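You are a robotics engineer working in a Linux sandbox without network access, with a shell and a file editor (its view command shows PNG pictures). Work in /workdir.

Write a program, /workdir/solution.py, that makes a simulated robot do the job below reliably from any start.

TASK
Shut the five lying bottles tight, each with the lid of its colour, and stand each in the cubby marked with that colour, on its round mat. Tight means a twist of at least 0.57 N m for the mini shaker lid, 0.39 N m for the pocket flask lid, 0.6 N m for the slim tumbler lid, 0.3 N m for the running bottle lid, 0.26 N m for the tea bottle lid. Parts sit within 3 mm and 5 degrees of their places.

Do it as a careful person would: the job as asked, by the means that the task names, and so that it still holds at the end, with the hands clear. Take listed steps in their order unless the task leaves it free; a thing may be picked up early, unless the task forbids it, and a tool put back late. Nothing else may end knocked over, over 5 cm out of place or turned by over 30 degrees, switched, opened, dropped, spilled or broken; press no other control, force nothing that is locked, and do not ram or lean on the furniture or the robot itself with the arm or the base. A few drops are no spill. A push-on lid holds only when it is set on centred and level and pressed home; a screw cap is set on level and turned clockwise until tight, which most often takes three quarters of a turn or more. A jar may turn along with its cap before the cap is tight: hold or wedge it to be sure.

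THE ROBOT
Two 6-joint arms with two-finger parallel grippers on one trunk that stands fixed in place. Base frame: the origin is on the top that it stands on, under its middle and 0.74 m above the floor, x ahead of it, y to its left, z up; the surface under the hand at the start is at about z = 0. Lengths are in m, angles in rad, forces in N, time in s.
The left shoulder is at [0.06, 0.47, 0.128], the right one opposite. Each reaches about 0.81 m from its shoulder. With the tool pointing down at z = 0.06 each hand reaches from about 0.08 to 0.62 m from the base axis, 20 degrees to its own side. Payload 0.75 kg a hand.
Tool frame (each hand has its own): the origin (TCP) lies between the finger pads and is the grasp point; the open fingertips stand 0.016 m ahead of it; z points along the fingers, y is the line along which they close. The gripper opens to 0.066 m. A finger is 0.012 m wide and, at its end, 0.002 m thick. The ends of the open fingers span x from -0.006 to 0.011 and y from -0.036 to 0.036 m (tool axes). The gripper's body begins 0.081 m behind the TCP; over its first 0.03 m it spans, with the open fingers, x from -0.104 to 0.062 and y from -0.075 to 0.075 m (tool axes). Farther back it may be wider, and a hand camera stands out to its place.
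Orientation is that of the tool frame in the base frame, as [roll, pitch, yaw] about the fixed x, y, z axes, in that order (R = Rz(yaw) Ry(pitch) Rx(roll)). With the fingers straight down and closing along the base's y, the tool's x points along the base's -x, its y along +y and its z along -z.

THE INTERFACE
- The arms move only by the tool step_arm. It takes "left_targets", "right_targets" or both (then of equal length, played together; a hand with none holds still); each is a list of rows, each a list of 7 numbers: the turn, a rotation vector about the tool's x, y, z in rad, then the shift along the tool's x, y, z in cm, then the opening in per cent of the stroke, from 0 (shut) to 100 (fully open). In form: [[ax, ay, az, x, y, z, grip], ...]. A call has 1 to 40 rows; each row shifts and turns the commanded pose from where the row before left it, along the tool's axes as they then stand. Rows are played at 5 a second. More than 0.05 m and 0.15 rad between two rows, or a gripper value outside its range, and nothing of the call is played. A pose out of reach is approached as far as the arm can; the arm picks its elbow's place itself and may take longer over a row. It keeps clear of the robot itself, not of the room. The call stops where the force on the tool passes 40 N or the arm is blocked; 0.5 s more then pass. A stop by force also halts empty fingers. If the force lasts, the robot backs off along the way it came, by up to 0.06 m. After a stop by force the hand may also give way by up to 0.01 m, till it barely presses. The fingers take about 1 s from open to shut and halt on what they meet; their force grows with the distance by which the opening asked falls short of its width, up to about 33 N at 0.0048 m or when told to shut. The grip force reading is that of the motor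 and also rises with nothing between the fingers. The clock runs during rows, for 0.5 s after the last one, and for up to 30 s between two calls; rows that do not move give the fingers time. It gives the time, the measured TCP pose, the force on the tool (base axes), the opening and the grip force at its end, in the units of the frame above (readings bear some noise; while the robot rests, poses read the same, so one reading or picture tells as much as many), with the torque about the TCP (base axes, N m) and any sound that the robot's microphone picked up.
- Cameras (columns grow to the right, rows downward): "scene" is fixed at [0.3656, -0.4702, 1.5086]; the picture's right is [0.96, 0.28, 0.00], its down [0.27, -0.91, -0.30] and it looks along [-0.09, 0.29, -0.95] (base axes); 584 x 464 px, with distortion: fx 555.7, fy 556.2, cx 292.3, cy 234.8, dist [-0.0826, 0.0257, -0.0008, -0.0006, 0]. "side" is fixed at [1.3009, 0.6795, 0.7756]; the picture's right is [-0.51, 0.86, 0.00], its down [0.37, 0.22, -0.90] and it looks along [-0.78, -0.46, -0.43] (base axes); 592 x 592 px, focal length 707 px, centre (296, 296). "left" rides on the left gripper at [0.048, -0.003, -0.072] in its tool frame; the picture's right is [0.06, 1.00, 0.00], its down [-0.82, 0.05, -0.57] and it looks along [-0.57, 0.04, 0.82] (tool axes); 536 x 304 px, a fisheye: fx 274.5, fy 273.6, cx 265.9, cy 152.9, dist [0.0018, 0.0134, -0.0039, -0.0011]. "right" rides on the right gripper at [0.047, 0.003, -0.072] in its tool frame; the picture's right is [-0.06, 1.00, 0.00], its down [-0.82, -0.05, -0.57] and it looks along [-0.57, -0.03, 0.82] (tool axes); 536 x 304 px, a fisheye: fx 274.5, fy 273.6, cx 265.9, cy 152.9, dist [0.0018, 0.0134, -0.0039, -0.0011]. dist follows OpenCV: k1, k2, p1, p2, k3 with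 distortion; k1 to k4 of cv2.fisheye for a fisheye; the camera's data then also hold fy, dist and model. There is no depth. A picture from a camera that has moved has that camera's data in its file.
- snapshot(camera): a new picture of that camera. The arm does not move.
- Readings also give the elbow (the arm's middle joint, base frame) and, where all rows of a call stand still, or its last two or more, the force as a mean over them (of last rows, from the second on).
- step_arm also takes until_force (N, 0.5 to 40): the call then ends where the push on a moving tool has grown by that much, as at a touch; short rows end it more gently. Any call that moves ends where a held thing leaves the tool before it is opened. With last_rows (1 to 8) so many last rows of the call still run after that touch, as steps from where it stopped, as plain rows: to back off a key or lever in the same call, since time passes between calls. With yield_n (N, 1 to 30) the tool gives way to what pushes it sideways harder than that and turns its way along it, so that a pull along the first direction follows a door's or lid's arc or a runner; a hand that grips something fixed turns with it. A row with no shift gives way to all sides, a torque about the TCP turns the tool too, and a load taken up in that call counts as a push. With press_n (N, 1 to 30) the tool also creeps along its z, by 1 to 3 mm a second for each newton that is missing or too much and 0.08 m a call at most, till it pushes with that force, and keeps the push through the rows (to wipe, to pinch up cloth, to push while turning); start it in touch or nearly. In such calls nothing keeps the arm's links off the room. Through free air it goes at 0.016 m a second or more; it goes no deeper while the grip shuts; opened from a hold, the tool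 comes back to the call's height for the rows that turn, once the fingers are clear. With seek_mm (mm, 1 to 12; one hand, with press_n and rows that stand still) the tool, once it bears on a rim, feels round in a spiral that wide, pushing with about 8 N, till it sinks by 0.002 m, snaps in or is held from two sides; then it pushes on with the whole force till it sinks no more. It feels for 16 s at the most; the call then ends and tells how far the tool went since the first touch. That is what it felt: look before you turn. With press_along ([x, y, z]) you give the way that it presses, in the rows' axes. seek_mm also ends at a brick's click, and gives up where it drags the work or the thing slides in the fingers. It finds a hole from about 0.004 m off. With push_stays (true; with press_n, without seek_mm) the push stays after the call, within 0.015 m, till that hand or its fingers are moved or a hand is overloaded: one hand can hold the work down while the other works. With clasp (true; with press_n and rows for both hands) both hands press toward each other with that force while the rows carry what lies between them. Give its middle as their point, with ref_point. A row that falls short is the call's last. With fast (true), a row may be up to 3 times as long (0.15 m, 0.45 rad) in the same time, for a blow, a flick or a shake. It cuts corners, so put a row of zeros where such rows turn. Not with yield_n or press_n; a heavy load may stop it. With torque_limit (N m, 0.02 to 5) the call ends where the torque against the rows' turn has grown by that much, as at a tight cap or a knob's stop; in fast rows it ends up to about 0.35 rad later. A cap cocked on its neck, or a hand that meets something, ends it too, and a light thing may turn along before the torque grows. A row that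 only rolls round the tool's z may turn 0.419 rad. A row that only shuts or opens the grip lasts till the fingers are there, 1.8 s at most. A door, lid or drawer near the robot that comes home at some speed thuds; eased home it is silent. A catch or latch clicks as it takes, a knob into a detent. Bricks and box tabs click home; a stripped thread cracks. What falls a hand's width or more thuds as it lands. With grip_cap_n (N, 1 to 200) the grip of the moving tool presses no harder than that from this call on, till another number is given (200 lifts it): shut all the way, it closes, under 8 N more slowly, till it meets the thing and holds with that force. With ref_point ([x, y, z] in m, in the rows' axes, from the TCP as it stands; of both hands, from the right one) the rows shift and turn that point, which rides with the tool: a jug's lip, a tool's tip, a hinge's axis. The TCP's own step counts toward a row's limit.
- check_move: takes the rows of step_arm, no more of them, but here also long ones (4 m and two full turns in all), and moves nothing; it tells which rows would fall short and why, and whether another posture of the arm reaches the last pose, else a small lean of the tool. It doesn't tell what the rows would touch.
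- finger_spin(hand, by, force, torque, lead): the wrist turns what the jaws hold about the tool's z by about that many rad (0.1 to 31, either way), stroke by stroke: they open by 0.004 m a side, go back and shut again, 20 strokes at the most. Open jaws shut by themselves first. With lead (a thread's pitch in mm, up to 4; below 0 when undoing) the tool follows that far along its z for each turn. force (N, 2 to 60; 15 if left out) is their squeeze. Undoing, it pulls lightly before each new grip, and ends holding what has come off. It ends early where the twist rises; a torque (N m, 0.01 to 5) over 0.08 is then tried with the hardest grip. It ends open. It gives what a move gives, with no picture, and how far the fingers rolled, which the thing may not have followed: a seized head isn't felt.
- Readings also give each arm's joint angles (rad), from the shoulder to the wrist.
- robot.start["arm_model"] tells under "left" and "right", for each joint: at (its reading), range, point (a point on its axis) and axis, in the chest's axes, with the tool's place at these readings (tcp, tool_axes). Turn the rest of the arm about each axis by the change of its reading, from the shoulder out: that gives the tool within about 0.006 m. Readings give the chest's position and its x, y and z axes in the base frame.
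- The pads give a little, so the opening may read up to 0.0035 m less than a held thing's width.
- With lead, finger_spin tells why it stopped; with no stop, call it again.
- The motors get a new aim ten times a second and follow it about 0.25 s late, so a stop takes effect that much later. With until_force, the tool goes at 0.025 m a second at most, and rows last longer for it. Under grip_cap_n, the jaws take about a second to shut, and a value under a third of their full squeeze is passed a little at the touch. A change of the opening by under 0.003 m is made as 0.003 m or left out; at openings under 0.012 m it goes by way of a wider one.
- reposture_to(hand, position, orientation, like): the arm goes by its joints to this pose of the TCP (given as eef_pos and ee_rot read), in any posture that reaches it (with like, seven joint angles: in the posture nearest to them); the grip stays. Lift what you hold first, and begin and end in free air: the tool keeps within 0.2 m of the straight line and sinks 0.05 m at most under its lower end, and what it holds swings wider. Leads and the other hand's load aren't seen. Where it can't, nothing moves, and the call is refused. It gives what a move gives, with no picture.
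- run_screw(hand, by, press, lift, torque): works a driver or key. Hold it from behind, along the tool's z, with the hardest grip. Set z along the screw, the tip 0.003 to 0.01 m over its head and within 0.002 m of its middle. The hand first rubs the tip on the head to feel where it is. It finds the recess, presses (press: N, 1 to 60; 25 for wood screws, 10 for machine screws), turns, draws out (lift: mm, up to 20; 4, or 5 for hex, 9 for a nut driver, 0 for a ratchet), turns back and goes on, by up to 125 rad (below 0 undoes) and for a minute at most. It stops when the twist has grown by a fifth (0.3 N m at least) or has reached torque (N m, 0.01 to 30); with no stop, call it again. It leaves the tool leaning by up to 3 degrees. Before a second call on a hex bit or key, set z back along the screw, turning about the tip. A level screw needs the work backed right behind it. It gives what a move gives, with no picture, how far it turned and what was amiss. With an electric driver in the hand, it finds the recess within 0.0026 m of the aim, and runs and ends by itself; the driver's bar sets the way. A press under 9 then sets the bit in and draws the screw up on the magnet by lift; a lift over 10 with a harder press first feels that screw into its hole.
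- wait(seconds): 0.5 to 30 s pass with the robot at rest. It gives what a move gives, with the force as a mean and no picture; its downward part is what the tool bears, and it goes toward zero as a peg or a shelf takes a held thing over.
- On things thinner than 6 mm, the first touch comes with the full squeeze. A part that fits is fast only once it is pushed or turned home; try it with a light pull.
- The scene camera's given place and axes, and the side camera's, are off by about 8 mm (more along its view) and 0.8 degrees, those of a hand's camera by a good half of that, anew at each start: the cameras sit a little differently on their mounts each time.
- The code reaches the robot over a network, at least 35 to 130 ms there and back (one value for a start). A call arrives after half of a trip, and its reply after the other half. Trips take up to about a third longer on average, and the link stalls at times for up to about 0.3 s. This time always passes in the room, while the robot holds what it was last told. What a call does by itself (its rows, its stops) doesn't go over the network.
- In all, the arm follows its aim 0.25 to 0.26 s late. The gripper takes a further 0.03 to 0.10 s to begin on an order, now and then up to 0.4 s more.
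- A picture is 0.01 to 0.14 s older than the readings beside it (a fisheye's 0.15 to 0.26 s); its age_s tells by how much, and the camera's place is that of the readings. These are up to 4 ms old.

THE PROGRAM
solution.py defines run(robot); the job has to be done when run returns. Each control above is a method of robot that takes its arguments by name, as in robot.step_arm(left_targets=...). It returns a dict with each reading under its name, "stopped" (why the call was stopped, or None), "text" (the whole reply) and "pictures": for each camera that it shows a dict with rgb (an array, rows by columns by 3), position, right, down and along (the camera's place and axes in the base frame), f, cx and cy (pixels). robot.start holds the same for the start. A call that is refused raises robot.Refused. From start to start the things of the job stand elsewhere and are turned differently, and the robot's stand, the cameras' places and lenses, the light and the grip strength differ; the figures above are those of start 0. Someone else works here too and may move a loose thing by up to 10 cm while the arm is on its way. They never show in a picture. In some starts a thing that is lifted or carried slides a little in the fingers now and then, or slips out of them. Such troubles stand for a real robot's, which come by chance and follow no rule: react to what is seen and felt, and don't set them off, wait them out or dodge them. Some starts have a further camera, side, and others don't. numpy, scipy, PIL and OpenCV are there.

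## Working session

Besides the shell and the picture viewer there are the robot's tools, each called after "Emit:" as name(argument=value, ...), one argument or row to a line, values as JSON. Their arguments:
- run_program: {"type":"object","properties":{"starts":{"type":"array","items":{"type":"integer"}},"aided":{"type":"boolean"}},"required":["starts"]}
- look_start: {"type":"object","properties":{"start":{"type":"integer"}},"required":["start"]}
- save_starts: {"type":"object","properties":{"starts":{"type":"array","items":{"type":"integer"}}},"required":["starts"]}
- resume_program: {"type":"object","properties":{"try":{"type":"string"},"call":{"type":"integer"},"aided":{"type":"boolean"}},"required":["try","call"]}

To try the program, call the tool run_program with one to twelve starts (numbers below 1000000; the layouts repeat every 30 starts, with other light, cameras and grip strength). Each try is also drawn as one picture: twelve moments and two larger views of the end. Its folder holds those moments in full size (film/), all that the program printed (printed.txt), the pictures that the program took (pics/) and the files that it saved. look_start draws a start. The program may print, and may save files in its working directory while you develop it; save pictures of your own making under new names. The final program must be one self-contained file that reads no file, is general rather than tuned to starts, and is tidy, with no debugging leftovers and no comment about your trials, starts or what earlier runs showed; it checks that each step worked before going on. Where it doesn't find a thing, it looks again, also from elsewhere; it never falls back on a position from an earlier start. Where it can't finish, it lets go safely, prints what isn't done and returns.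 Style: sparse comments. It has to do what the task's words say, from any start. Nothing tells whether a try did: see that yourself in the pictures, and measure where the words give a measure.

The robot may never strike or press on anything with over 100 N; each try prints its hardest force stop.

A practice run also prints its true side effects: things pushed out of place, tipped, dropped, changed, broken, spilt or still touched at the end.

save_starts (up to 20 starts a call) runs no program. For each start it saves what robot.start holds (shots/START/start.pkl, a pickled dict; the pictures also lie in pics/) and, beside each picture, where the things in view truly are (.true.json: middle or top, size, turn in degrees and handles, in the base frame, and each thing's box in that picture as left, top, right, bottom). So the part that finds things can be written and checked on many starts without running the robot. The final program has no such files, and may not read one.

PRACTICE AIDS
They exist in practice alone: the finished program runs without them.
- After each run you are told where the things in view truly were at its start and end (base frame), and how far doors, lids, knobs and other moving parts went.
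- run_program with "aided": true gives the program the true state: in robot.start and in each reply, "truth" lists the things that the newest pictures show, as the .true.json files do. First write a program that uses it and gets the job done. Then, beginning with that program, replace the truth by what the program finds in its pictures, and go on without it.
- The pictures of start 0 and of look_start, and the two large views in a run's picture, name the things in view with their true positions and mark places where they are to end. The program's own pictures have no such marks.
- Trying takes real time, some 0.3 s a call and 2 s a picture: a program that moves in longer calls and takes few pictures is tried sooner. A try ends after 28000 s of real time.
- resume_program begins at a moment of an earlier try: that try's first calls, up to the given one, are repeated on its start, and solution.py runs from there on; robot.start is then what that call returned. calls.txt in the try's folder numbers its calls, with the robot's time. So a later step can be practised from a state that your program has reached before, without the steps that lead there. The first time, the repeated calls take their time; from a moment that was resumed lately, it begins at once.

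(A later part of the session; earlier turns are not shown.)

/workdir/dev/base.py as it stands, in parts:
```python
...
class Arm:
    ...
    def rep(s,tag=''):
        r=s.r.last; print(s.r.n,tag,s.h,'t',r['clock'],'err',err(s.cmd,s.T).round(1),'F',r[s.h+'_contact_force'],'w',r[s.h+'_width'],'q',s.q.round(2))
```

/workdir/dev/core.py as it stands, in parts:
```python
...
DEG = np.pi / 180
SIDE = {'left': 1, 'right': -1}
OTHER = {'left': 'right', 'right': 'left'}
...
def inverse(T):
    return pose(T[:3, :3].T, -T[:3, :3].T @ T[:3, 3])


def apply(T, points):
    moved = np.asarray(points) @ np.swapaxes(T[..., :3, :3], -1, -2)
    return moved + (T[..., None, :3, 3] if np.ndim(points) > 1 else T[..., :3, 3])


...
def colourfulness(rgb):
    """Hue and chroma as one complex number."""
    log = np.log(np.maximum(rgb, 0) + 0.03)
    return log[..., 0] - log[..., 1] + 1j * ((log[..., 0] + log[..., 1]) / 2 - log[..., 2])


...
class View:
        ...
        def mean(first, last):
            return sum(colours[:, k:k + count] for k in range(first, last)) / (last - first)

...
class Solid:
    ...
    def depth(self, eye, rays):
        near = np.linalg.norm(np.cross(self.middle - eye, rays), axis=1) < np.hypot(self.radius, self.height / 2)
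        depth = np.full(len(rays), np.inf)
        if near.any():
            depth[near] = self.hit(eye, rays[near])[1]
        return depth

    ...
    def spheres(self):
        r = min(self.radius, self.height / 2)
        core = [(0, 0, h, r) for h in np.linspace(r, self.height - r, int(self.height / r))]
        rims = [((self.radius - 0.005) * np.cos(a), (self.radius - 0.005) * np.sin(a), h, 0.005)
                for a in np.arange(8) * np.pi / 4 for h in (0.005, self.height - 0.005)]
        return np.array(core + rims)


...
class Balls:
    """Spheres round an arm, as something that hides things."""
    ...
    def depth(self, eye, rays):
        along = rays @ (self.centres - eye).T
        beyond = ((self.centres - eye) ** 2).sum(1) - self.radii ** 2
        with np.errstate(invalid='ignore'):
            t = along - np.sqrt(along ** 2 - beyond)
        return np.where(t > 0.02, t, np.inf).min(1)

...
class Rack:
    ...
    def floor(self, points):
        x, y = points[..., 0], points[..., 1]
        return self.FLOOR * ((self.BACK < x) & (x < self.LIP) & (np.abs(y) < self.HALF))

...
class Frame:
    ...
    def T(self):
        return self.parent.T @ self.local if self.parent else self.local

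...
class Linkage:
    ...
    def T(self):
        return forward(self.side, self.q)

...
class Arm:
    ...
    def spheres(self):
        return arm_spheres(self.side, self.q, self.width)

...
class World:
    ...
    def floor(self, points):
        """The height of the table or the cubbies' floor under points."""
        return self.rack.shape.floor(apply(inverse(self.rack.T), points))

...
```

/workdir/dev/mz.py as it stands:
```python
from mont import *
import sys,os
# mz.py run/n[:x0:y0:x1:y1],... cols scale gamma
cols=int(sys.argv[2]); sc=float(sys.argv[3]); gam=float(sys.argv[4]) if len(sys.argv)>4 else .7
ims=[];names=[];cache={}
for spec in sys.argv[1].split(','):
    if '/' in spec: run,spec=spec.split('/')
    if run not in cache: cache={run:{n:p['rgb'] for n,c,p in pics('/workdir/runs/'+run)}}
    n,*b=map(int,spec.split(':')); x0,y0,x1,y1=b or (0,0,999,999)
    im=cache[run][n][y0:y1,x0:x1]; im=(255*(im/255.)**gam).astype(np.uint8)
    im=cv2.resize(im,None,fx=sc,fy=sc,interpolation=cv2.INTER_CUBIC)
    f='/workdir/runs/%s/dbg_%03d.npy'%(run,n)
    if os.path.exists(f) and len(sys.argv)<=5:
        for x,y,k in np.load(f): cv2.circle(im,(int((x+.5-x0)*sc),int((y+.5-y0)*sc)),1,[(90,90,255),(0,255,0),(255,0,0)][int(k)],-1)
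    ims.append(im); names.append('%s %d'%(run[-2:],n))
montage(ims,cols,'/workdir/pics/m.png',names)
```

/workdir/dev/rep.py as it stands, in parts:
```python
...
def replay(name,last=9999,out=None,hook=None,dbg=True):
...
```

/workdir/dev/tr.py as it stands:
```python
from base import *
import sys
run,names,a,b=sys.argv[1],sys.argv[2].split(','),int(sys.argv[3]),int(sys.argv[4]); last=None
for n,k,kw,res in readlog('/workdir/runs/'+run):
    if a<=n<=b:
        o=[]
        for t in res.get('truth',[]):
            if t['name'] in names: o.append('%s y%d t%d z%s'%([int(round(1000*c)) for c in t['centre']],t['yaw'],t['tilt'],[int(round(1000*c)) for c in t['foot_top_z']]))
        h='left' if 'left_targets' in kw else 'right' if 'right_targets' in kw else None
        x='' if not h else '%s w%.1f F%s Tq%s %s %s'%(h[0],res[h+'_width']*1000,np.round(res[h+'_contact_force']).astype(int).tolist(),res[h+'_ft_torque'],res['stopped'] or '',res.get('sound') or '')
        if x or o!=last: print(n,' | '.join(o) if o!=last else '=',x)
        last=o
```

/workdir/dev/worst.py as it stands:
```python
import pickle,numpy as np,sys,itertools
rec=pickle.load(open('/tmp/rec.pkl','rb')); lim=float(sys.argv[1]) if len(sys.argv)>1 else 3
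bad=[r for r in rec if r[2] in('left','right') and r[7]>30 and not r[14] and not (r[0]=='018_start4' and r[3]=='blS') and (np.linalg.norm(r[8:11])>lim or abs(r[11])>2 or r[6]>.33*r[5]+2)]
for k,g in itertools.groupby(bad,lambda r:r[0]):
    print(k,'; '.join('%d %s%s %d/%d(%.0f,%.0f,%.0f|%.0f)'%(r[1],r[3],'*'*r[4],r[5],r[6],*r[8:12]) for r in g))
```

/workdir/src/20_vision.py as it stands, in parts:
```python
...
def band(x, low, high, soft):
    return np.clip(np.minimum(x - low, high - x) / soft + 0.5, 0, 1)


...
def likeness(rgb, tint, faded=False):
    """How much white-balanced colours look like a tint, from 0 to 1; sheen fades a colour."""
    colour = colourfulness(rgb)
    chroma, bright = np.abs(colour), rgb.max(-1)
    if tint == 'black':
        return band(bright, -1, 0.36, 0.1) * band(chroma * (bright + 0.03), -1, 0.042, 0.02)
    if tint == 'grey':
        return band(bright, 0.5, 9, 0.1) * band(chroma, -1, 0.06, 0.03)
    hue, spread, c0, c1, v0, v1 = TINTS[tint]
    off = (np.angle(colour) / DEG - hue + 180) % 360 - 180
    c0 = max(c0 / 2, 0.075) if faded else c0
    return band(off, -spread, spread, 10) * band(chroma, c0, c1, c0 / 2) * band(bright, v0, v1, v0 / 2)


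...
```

View /workdir/pics/m.png

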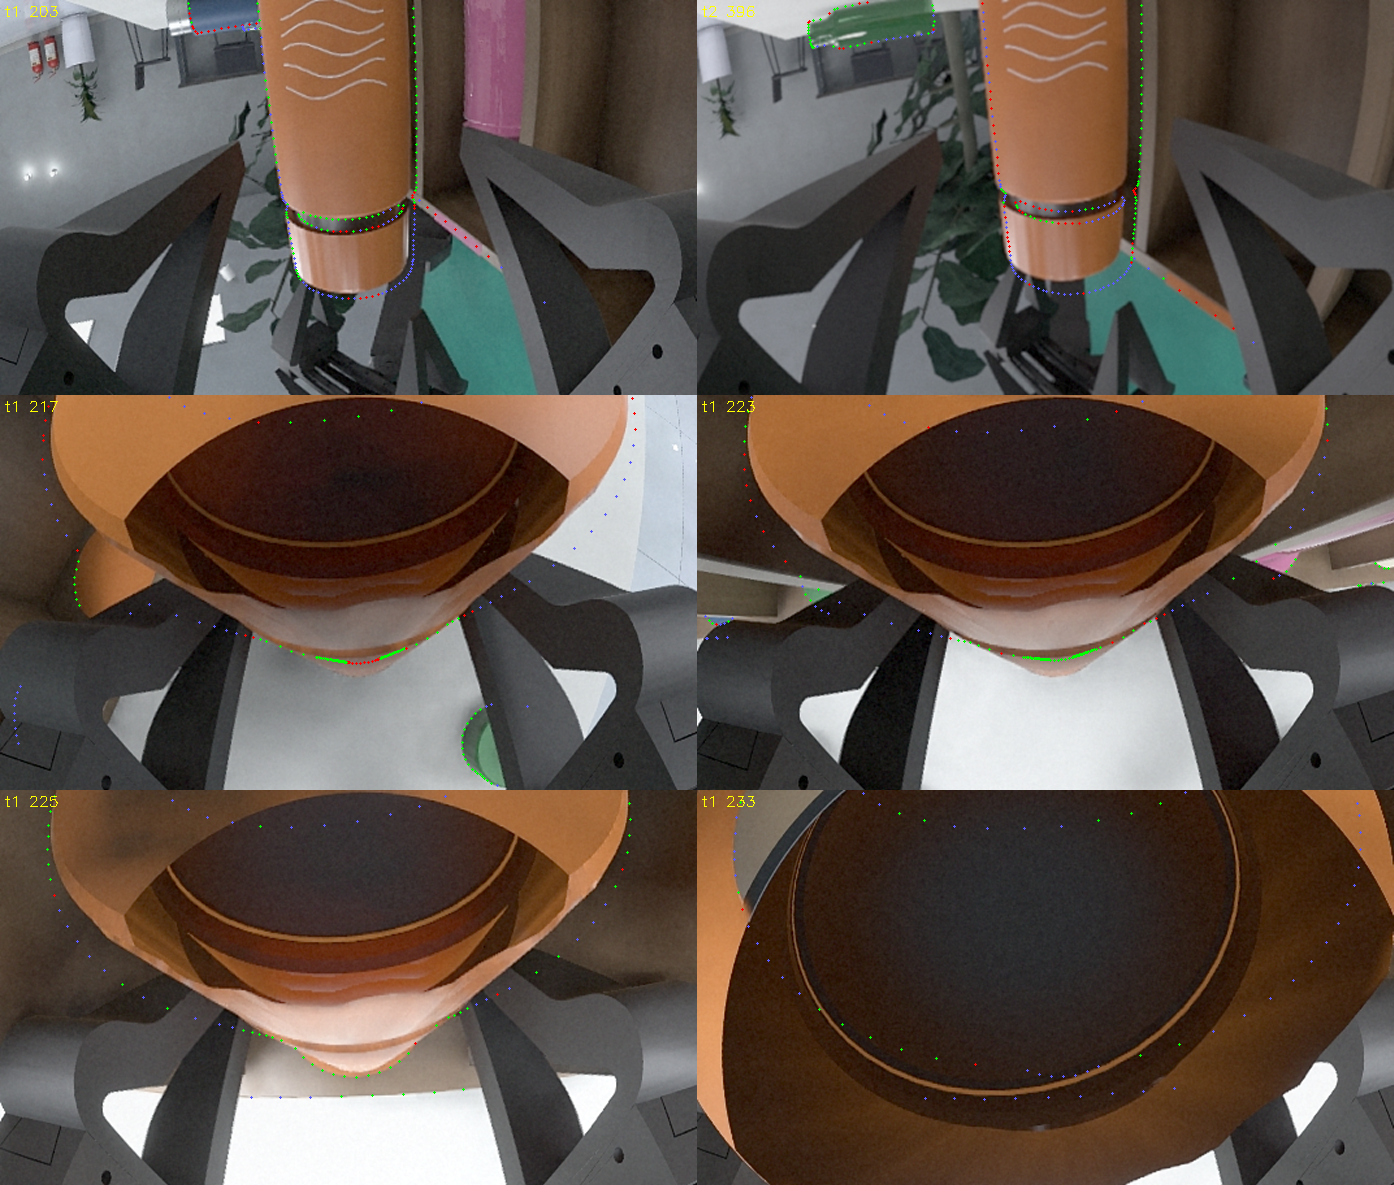

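```bash
cd /workdir/dev; cat > col.py <<'EOF'
import rep,core
from core import *
import sys
out={}
def hook(n,cam,w,truth):
    if cam not in SIDE or not w.rack.shape.order: return
    v=w.views[cam]; Tc=w.cameras[cam].T; px=np.stack(np.meshgrid(np.arange(6,530,7),np.arange(6,150,7)),-1).reshape(-1,2)
    def first(px):
        rays=v.rays(px)@Tc[:3,:3].T; sc=[w.rack,*w.things,Balls(*w.arms[OTHER[cam]].spheres())]
        D=np.array([t.shape.depth(apply(inverse(t.T),Tc[:3,3]),rays@t.T[:3,:3]) for t in sc]); k=D.argmin(0); k[~np.isfinite(D.min(0))]=-1; return sc,k,D.min(0),rays
    sc,k,d,rays=first(px)
    for o in ((6,0),(-6,0),(0,6),(0,-6)): k=np.where(first(px+o)[1]==k,k,-1)
    c=v.image[px[:,1],px[:,0]]
    for i,t in enumerate(sc[:-1]):
        if t.shape.tint in('wood','orange'):
            key=t.shape.tint+('' if t is w.rack else ' cubby' if w.floor(t.middle) else ' lid' if t.is_lid else ''); out.setdefault(key,[]).append(c[k==i])
for r in sys.argv[1].split(','):
    out.clear(); rep.replay(r,hook=hook,dbg=False,last=420); print(r)
    for k,c in out.items():
        c=np.vstack(c); z=colourfulness(c); ch=np.abs(z); b=c.max(1); h=np.angle(z)/DEG; ok=(np.abs(h-55)<35)&(ch>.2)
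        print(' ',k,len(c),ok.mean().round(2))
        for lo,hi in ((0,.15),(.15,.25),(.25,.4),(.4,.6),(.6,.85),(.85,9)):
            m=ok&(b>lo)&(b<=hi)
            if m.sum()>30: print('     b %.2f n%6d chroma'%(lo,m.sum()),np.percentile(ch[m],[2,10,50,90,98]).round(2).tolist(),'hue',np.percentile(h[m],[5,50,95]).round().tolist())
EOF
export OMP_NUM_THREADS=1; (python3 col.py 018_start2 > /tmp/a.txt &  python3 col.py 018_start6 > /tmp/b.txt; wait); cat /tmp/a.txt /tmp/b.txt
```

```text
018_start2
  wood 35522 0.82
     b 0.00 n  4267 chroma [0.24, 0.32, 0.47, 0.61, 0.71] hue [46.0, 58.0, 66.0]
     b 0.15 n 11040 chroma [0.26, 0.36, 0.47, 0.56, 0.61] hue [50.0, 58.0, 64.0]
     b 0.25 n 10986 chroma [0.25, 0.31, 0.42, 0.5, 0.55] hue [50.0, 57.0, 62.0]
     b 0.40 n  2488 chroma [0.23, 0.27, 0.32, 0.42, 1.25] hue [52.0, 56.0, 61.0]
     b 0.60 n   317 chroma [0.21, 0.24, 1.15, 1.23, 1.27] hue [51.0, 57.0, 59.0]
     b 0.85 n    63 chroma [0.96, 1.03, 1.13, 1.2, 1.23] hue [56.0, 57.0, 59.0]
  orange 11347 0.85
     b 0.00 n  4006 chroma [0.22, 0.31, 0.8, 1.29, 1.45] hue [27.0, 46.0, 58.0]
     b 0.15 n   346 chroma [0.36, 0.58, 1.16, 1.47, 1.69] hue [47.0, 56.0, 62.0]
     b 0.25 n   753 chroma [0.35, 0.69, 0.98, 1.2, 1.29] hue [47.0, 56.0, 61.0]
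     b 0.40 n  1901 chroma [0.28, 0.61, 0.95, 1.14, 1.27] hue [45.0, 54.0, 59.0]
     b 0.60 n  2016 chroma [0.33, 0.61, 0.94, 1.14, 1.32] hue [45.0, 53.0, 60.0]
     b 0.85 n   632 chroma [0.25, 0.51, 0.88, 1.29, 1.32] hue [43.0, 53.0, 61.0]
  orange lid 2326 0.68
     b 0.25 n   216 chroma [0.24, 0.36, 0.55, 0.98, 1.21] hue [44.0, 50.0, 63.0]
     b 0.40 n   667 chroma [0.37, 0.56, 0.85, 1.0, 1.05] hue [45.0, 53.0, 57.0]
     b 0.60 n   451 chroma [0.36, 0.62, 0.9, 1.01, 1.06] hue [45.0, 53.0, 56.0]
     b 0.85 n   230 chroma [0.36, 0.52, 0.72, 0.89, 0.94] hue [44.0, 49.0, 54.0]
  orange cubby 1541 0.77
     b 0.00 n   946 chroma [0.22, 0.33, 0.9, 1.34, 1.47] hue [27.0, 46.0, 57.0]
     b 0.15 n   145 chroma [1.08, 1.16, 1.37, 1.62, 1.73] hue [51.0, 58.0, 63.0]
     b 0.60 n    37 chroma [1.09, 1.13, 1.26, 1.3, 1.33] hue [57.0, 59.0, 61.0]
018_start6
  wood 43539 0.85
     b 0.00 n 16412 chroma [0.21, 0.28, 0.5, 0.68, 0.79] hue [39.0, 58.0, 70.0]
     b 0.15 n 10714 chroma [0.22, 0.28, 0.49, 0.61, 0.67] hue [47.0, 59.0, 66.0]
     b 0.25 n  7548 chroma [0.26, 0.3, 0.42, 0.55, 0.6] hue [52.0, 58.0, 64.0]
     b 0.40 n  2310 chroma [0.23, 0.28, 0.35, 0.43, 0.71] hue [52.0, 57.0, 62.0]
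     b 0.60 n    62 chroma [0.3, 0.85, 1.2, 1.27, 1.29] hue [53.0, 58.0, 60.0]
  orange 5470 0.86
     b 0.25 n   490 chroma [0.23, 0.33, 1.03, 1.3, 1.39] hue [49.0, 58.0, 63.0]
     b 0.40 n  1687 chroma [0.29, 0.65, 1.01, 1.16, 1.28] hue [47.0, 56.0, 60.0]
     b 0.60 n  1865 chroma [0.35, 0.71, 0.97, 1.24, 1.34] hue [47.0, 54.0, 61.0]
     b 0.85 n   610 chroma [0.35, 0.73, 1.0, 1.22, 1.28] hue [48.0, 56.0, 61.0]
  orange lid 2053 0.69
     b 0.15 n    32 chroma [0.34, 0.41, 0.89, 1.18, 1.29] hue [53.0, 65.0, 69.0]
     b 0.25 n   204 chroma [0.22, 0.28, 0.93, 1.12, 1.3] hue [47.0, 58.0, 66.0]
     b 0.40 n   509 chroma [0.36, 0.64, 0.95, 1.06, 1.17] hue [47.0, 55.0, 59.0]
     b 0.60 n   579 chroma [0.51, 0.77, 1.11, 1.26, 1.31] hue [48.0, 57.0, 60.0]
     b 0.85 n    81 chroma [0.8, 0.87, 1.02, 1.14, 1.16] hue [52.0, 56.0, 58.0]
  orange cubby 3249 0.95
     b 0.15 n   656 chroma [0.26, 0.34, 0.4, 1.31, 1.56] hue [56.0, 62.0, 69.0]
     b 0.25 n  1372 chroma [0.33, 0.37, 1.32, 1.52, 1.65] hue [56.0, 62.0, 67.0]
     b 0.40 n   528 chroma [0.56, 0.88, 1.21, 1.48, 1.56] hue [52.0, 59.0, 64.0]
     b 0.60 n   500 chroma [0.75, 0.94, 1.08, 1.39, 1.46] hue [52.0, 56.0, 62.0]
     b 0.85 n    39 chroma [0.89, 1.0, 1.07, 1.14, 1.16] hue [54.0, 56.0, 58.0]
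```

```bash
cd /workdir/dev; python3 - <<'EOF'
def sub(path,a,b,count=1):
    s=open(path).read(); assert a in s,(path,a); open(path,'w').write(s.replace(a,b,count))
sub('../src/20_vision.py',"""    return band(off, -spread, spread, 10) * band(chroma, c0, c1, c0 / 2) * band(bright, v0, v1, v0 / 2)""","""    least = np.maximum(c0, 0.8 - 0.65 * bright) if tint == 'orange' else c0  # wood in the shade comes near it
    return band(off, -spread, spread, 10) * band(chroma, least, c1, min(c0 / 2, 0.15)) * band(bright, v0, v1, v0 / 2)""")
EOF
python3 build.py; export OMP_NUM_THREADS=1; python3 rep.py 018_start1,018_start2,018_start4,018_start6 | grep -E "^or|cubby"; python3 worst.py 4 | head -40;  python3 mz.py 018_start4/551,018_start4/687,018_start2/299,018_start2/301 2 1.3; awk '$1>=280 && $1<=305' ../runs/018_start2/rep.txt | cut -c1-200; python3 tr.py 018_start2 "pocket flask" 284 303 | cut -c1-120
```

```text
blS cubby  n 12 sup 0.42 ag 0.01 worst ag/sup 0.48  xy med 1.4 p90 7.3 max 9.3  z 0.2+-0.0 tilt rms 0.3 max 1.0
crS cubby  n 17 sup 0.44 ag 0.00 worst ag/sup 0.00  xy med 1.1 p90 1.5 max 1.7  z -0.3+-0.0 tilt rms 0.0 max 0.0
grS cubby  n 19 sup 0.74 ag 0.02 worst ag/sup 0.26  xy med 0.6 p90 0.8 max 4.8  z 0.0+-0.0 tilt rms 0.0 max 0.0
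orS cubby  n 27 sup 0.77 ag 0.01 worst ag/sup 0.05  xy med 1.2 p90 1.8 max 2.1  z 0.0+-0.0 tilt rms 0.0 max 0.0
piS cubby  n 15 sup 0.81 ag 0.00 worst ag/sup 0.03  xy med 0.5 p90 0.9 max 1.2  z -0.5+-0.0 tilt rms 0.0 max 0.0
or  hand   n 15 sup 0.78 ag 0.00 worst ag/sup 0.05  xy med 0.7 p90 1.4 max 2.2  z 0.4+-0.5 tilt rms 0.4 max 0.7
orL hand   n 18 sup 0.92 ag 0.00 worst ag/sup 0.03  xy med 1.1 p90 1.5 max 2.0  z 0.5+-0.6 tilt rms 0.6 max 1.0
orS hand   n 12 sup 0.74 ag 0.02 worst ag/sup 0.21  xy med 1.6 p90 3.5 max 3.7  z -0.6+-0.5 tilt rms 2.2 max 3.5
or  lying  n 45 sup 0.77 ag 0.01 worst ag/sup 0.29  xy med 0.5 p90 1.3 max 3.7  z -0.4+-0.0 tilt rms 0.0 max 0.0
or  table  n  3 sup 0.68 ag 0.02 worst ag/sup 0.07  xy med 0.8 p90 1.6 max 1.8  z 0.1+-0.0 tilt rms 0.0 max 0.0
orL table  n 70 sup 0.91 ag 0.01 worst ag/sup 0.10  xy med 0.5 p90 0.9 max 1.7  z 0.3+-0.0 tilt rms 0.0 max 0.0
orS table  n 12 sup 0.76 ag 0.02 worst ag/sup 0.26  xy med 1.0 p90 2.3 max 3.3  z 0.1+-0.0 tilt rms 0.0 max 0.0
018_start1 217 orS* 54/12(-1,1,0|3); 219 orS* 109/11(-2,0,-0|-3); 221 orS* 112/7(-3,0,-1|-3); 223 orS* 111/3(-3,-1,-0|-3); 225 orS* 25/0(-4,0,0|-3); 538 grL* 77/3(3,-2,-3|-0); 544 grL 66/0(6,-3,-1|0); 546 grL 74/1(5,-2,-1|0); 548 grL 72/1(5,-2,-1|0); 551 grL 86/0(4,-1,-1|0)
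018_start2 285 blS* 94/2(1,2,7|0); 287 blS* 88/0(1,0,7|1); 299 blS 22/2(8,5,0|-1); 301 blS 16/10(7,4,0|0)
018_start4 11 or 8/6(-3,10,-0|-0); 197 pi 17/8(1,-0,-0|-0); 415 gr* 83/1(4,0,-2|1); 417 gr* 81/4(0,-2,5|-0); 551 grS 29/8(4,-3,-0|0); 687 grS 25/12(7,-6,-0|0)
018_start6 405 crL* 70/8(1,0,-1|2); 551 gr* 37/8(1,-5,6|-2)
283 look right blS*:123/0(-1,1,1)
285 look right rack:15/1 pi:33/1(-0,-0,-0) blS*:94/2(1,2,7)
287 look right rack:10/1 pi:22/0(-0,-0,-0) blS*:88/0(1,0,7) or:8/0(0,0,-0)
289 look right blS*:143/0(1,1,1) or:16/0(0,0,-0)
291 look right rack:16/0 blS*:75/1(0,0,0)
299 look right rack:14/0 blS:22/2(8,5,0)
301 look right rack:26/1 blS:16/10(7,4,0) or:19/0(0,-0,-0)
305 look right rack:27/0
284 [297, -229, 97] y61 t12 z[13, 181] r w46.8 F[1, 0, 1] Tq[0.16, 0.01, -0.01]  
286 [284, -240, 94] y55 t12 z[9, 178] r w46.8 F[10, 6, -4] Tq[-0.06, 0.1, 0.19]  
288 [258, -255, 92] y44 t20 z[7, 178] r w46.8 F[10, 5, -4] Tq[0.03, -0.09, 0.2]  
290 [217, -257, 97] y40 t7 z[14, 180] r w46.8 F[2, 0, 0] Tq[-0.14, -0.23, -0.02]  
292 [216, -257, 95] y40 t7 z[12, 177] r w46.8 F[-5, -4, 0] Tq[-0.07, -0.11, -0.03]  
293 [217, -257, 93] y40 t6 z[11, 175] r w46.8 F[-5, -3, 9] Tq[-0.2, 0.14, -0.12]  
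294 [217, -257, 93] y40 t5 z[11, 175] r w46.8 F[0, -1, -1] Tq[0.03, 0.34, 0.08]  
295 [218, -256, 93] y40 t6 z[11, 175] r w46.8 F[1, 1, -6] Tq[-0.01, 0.16, -0.01]  
296 [218, -256, 94] y40 t6 z[12, 176] r w46.8 F[8, 4, -6] Tq[-0.05, -0.16, 0.0]  
297 [217, -257, 93] y40 t5 z[11, 175] r w46.8 F[-2, -1, 6] Tq[-0.09, -0.26, -0.04]  
298 [221, -259, 92] y40 t2 z[12, 172] r w54.8 F[-1, -1, 3] Tq[-0.07, 0.1, -0.01]  
299 [223, -258, 91] y40 t1 z[12, 171] 
300 [224, -257, 91] y40 t0 z[12, 170] r w54.8 F[0, 0, -5] Tq[0.02, 0.06, 0.16]  
302 = r w54.8 F[8, 4, -3] Tq[-0.14, 0.09, 0.07]  
303 [224, -258, 91] y40 t1 z[12, 171] r w44.0 F[8, 4, 0] Tq[-0.19, 0.08, 0.08]  
```

View /workdir/pics/m.png

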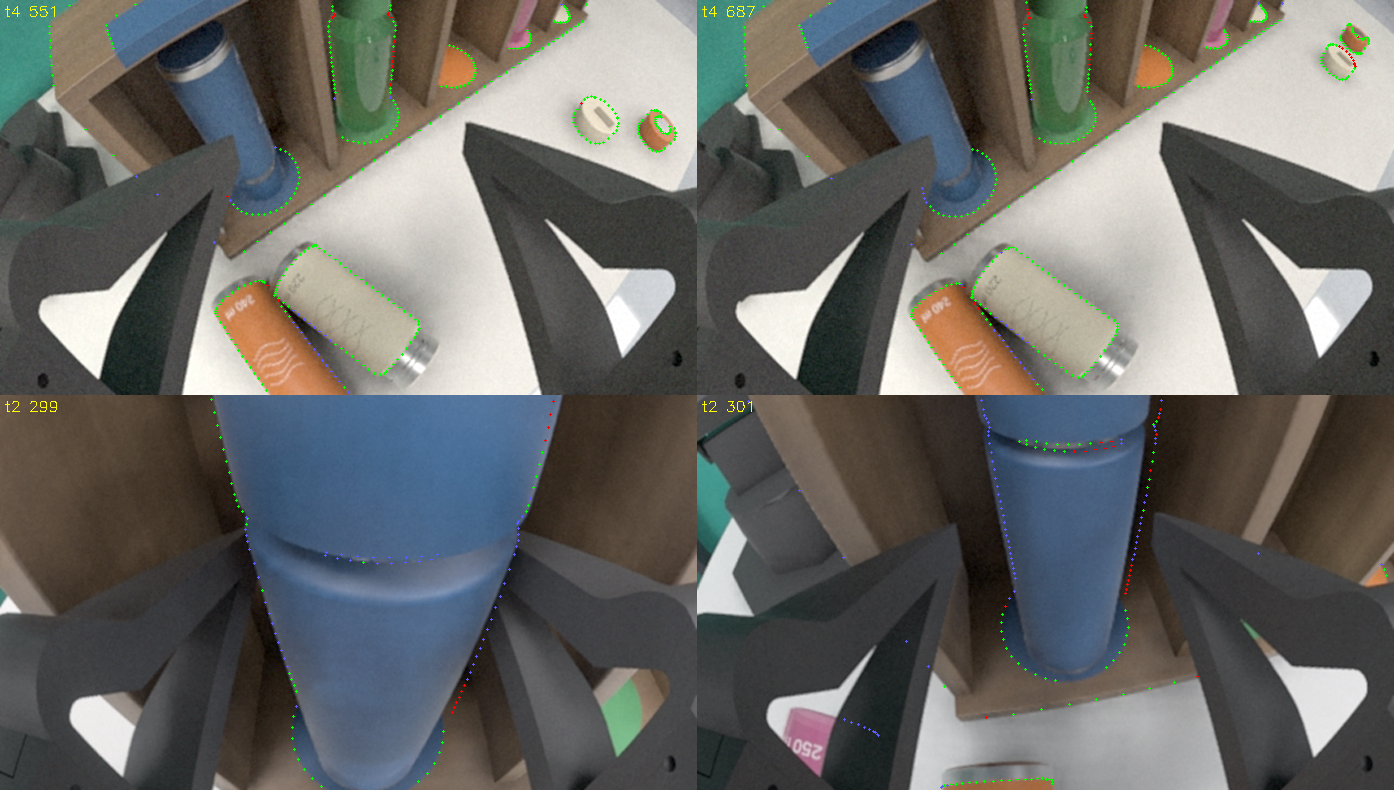

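```bash
cd /workdir && wc -l src/*.py && ls runs | tail -30 && cat solution.py | head -30
```

```text
  170 src/10_geometry.py
  357 src/20_vision.py
  207 src/30_world.py
  269 src/40_motion.py
  290 src/50_scene.py
  169 src/55_plans.py
  472 src/60_task.py
 1934 total
005_start6
006_start0
007_start0
008_start0
009_start0
010_start0
011_start6
012_start0
013_start0
014_start0
015_start0
016_start1
016_start13
016_start17
016_start2
016_start20
016_start26
016_start28
016_start3
016_start39
016_start4
016_start6
016_start9
017_start0
018_start1
018_start2
018_start4
018_start6
019_start2
020_start1
import sys; sys.path.insert(0,'/workdir/dev')
from ex3 import *
def run(robot):
    try: experiment(robot,'018_start1',310,'blue','right',[(.02,0,.3),(.02,0,.35),(.02,0,.4),(.02,0,.45),(.02,0,.5),(.04,0,.5),(.04,0,.55),(.02,10,.55),(.02,10,.6)])
    except Trouble as e: print(e)
```

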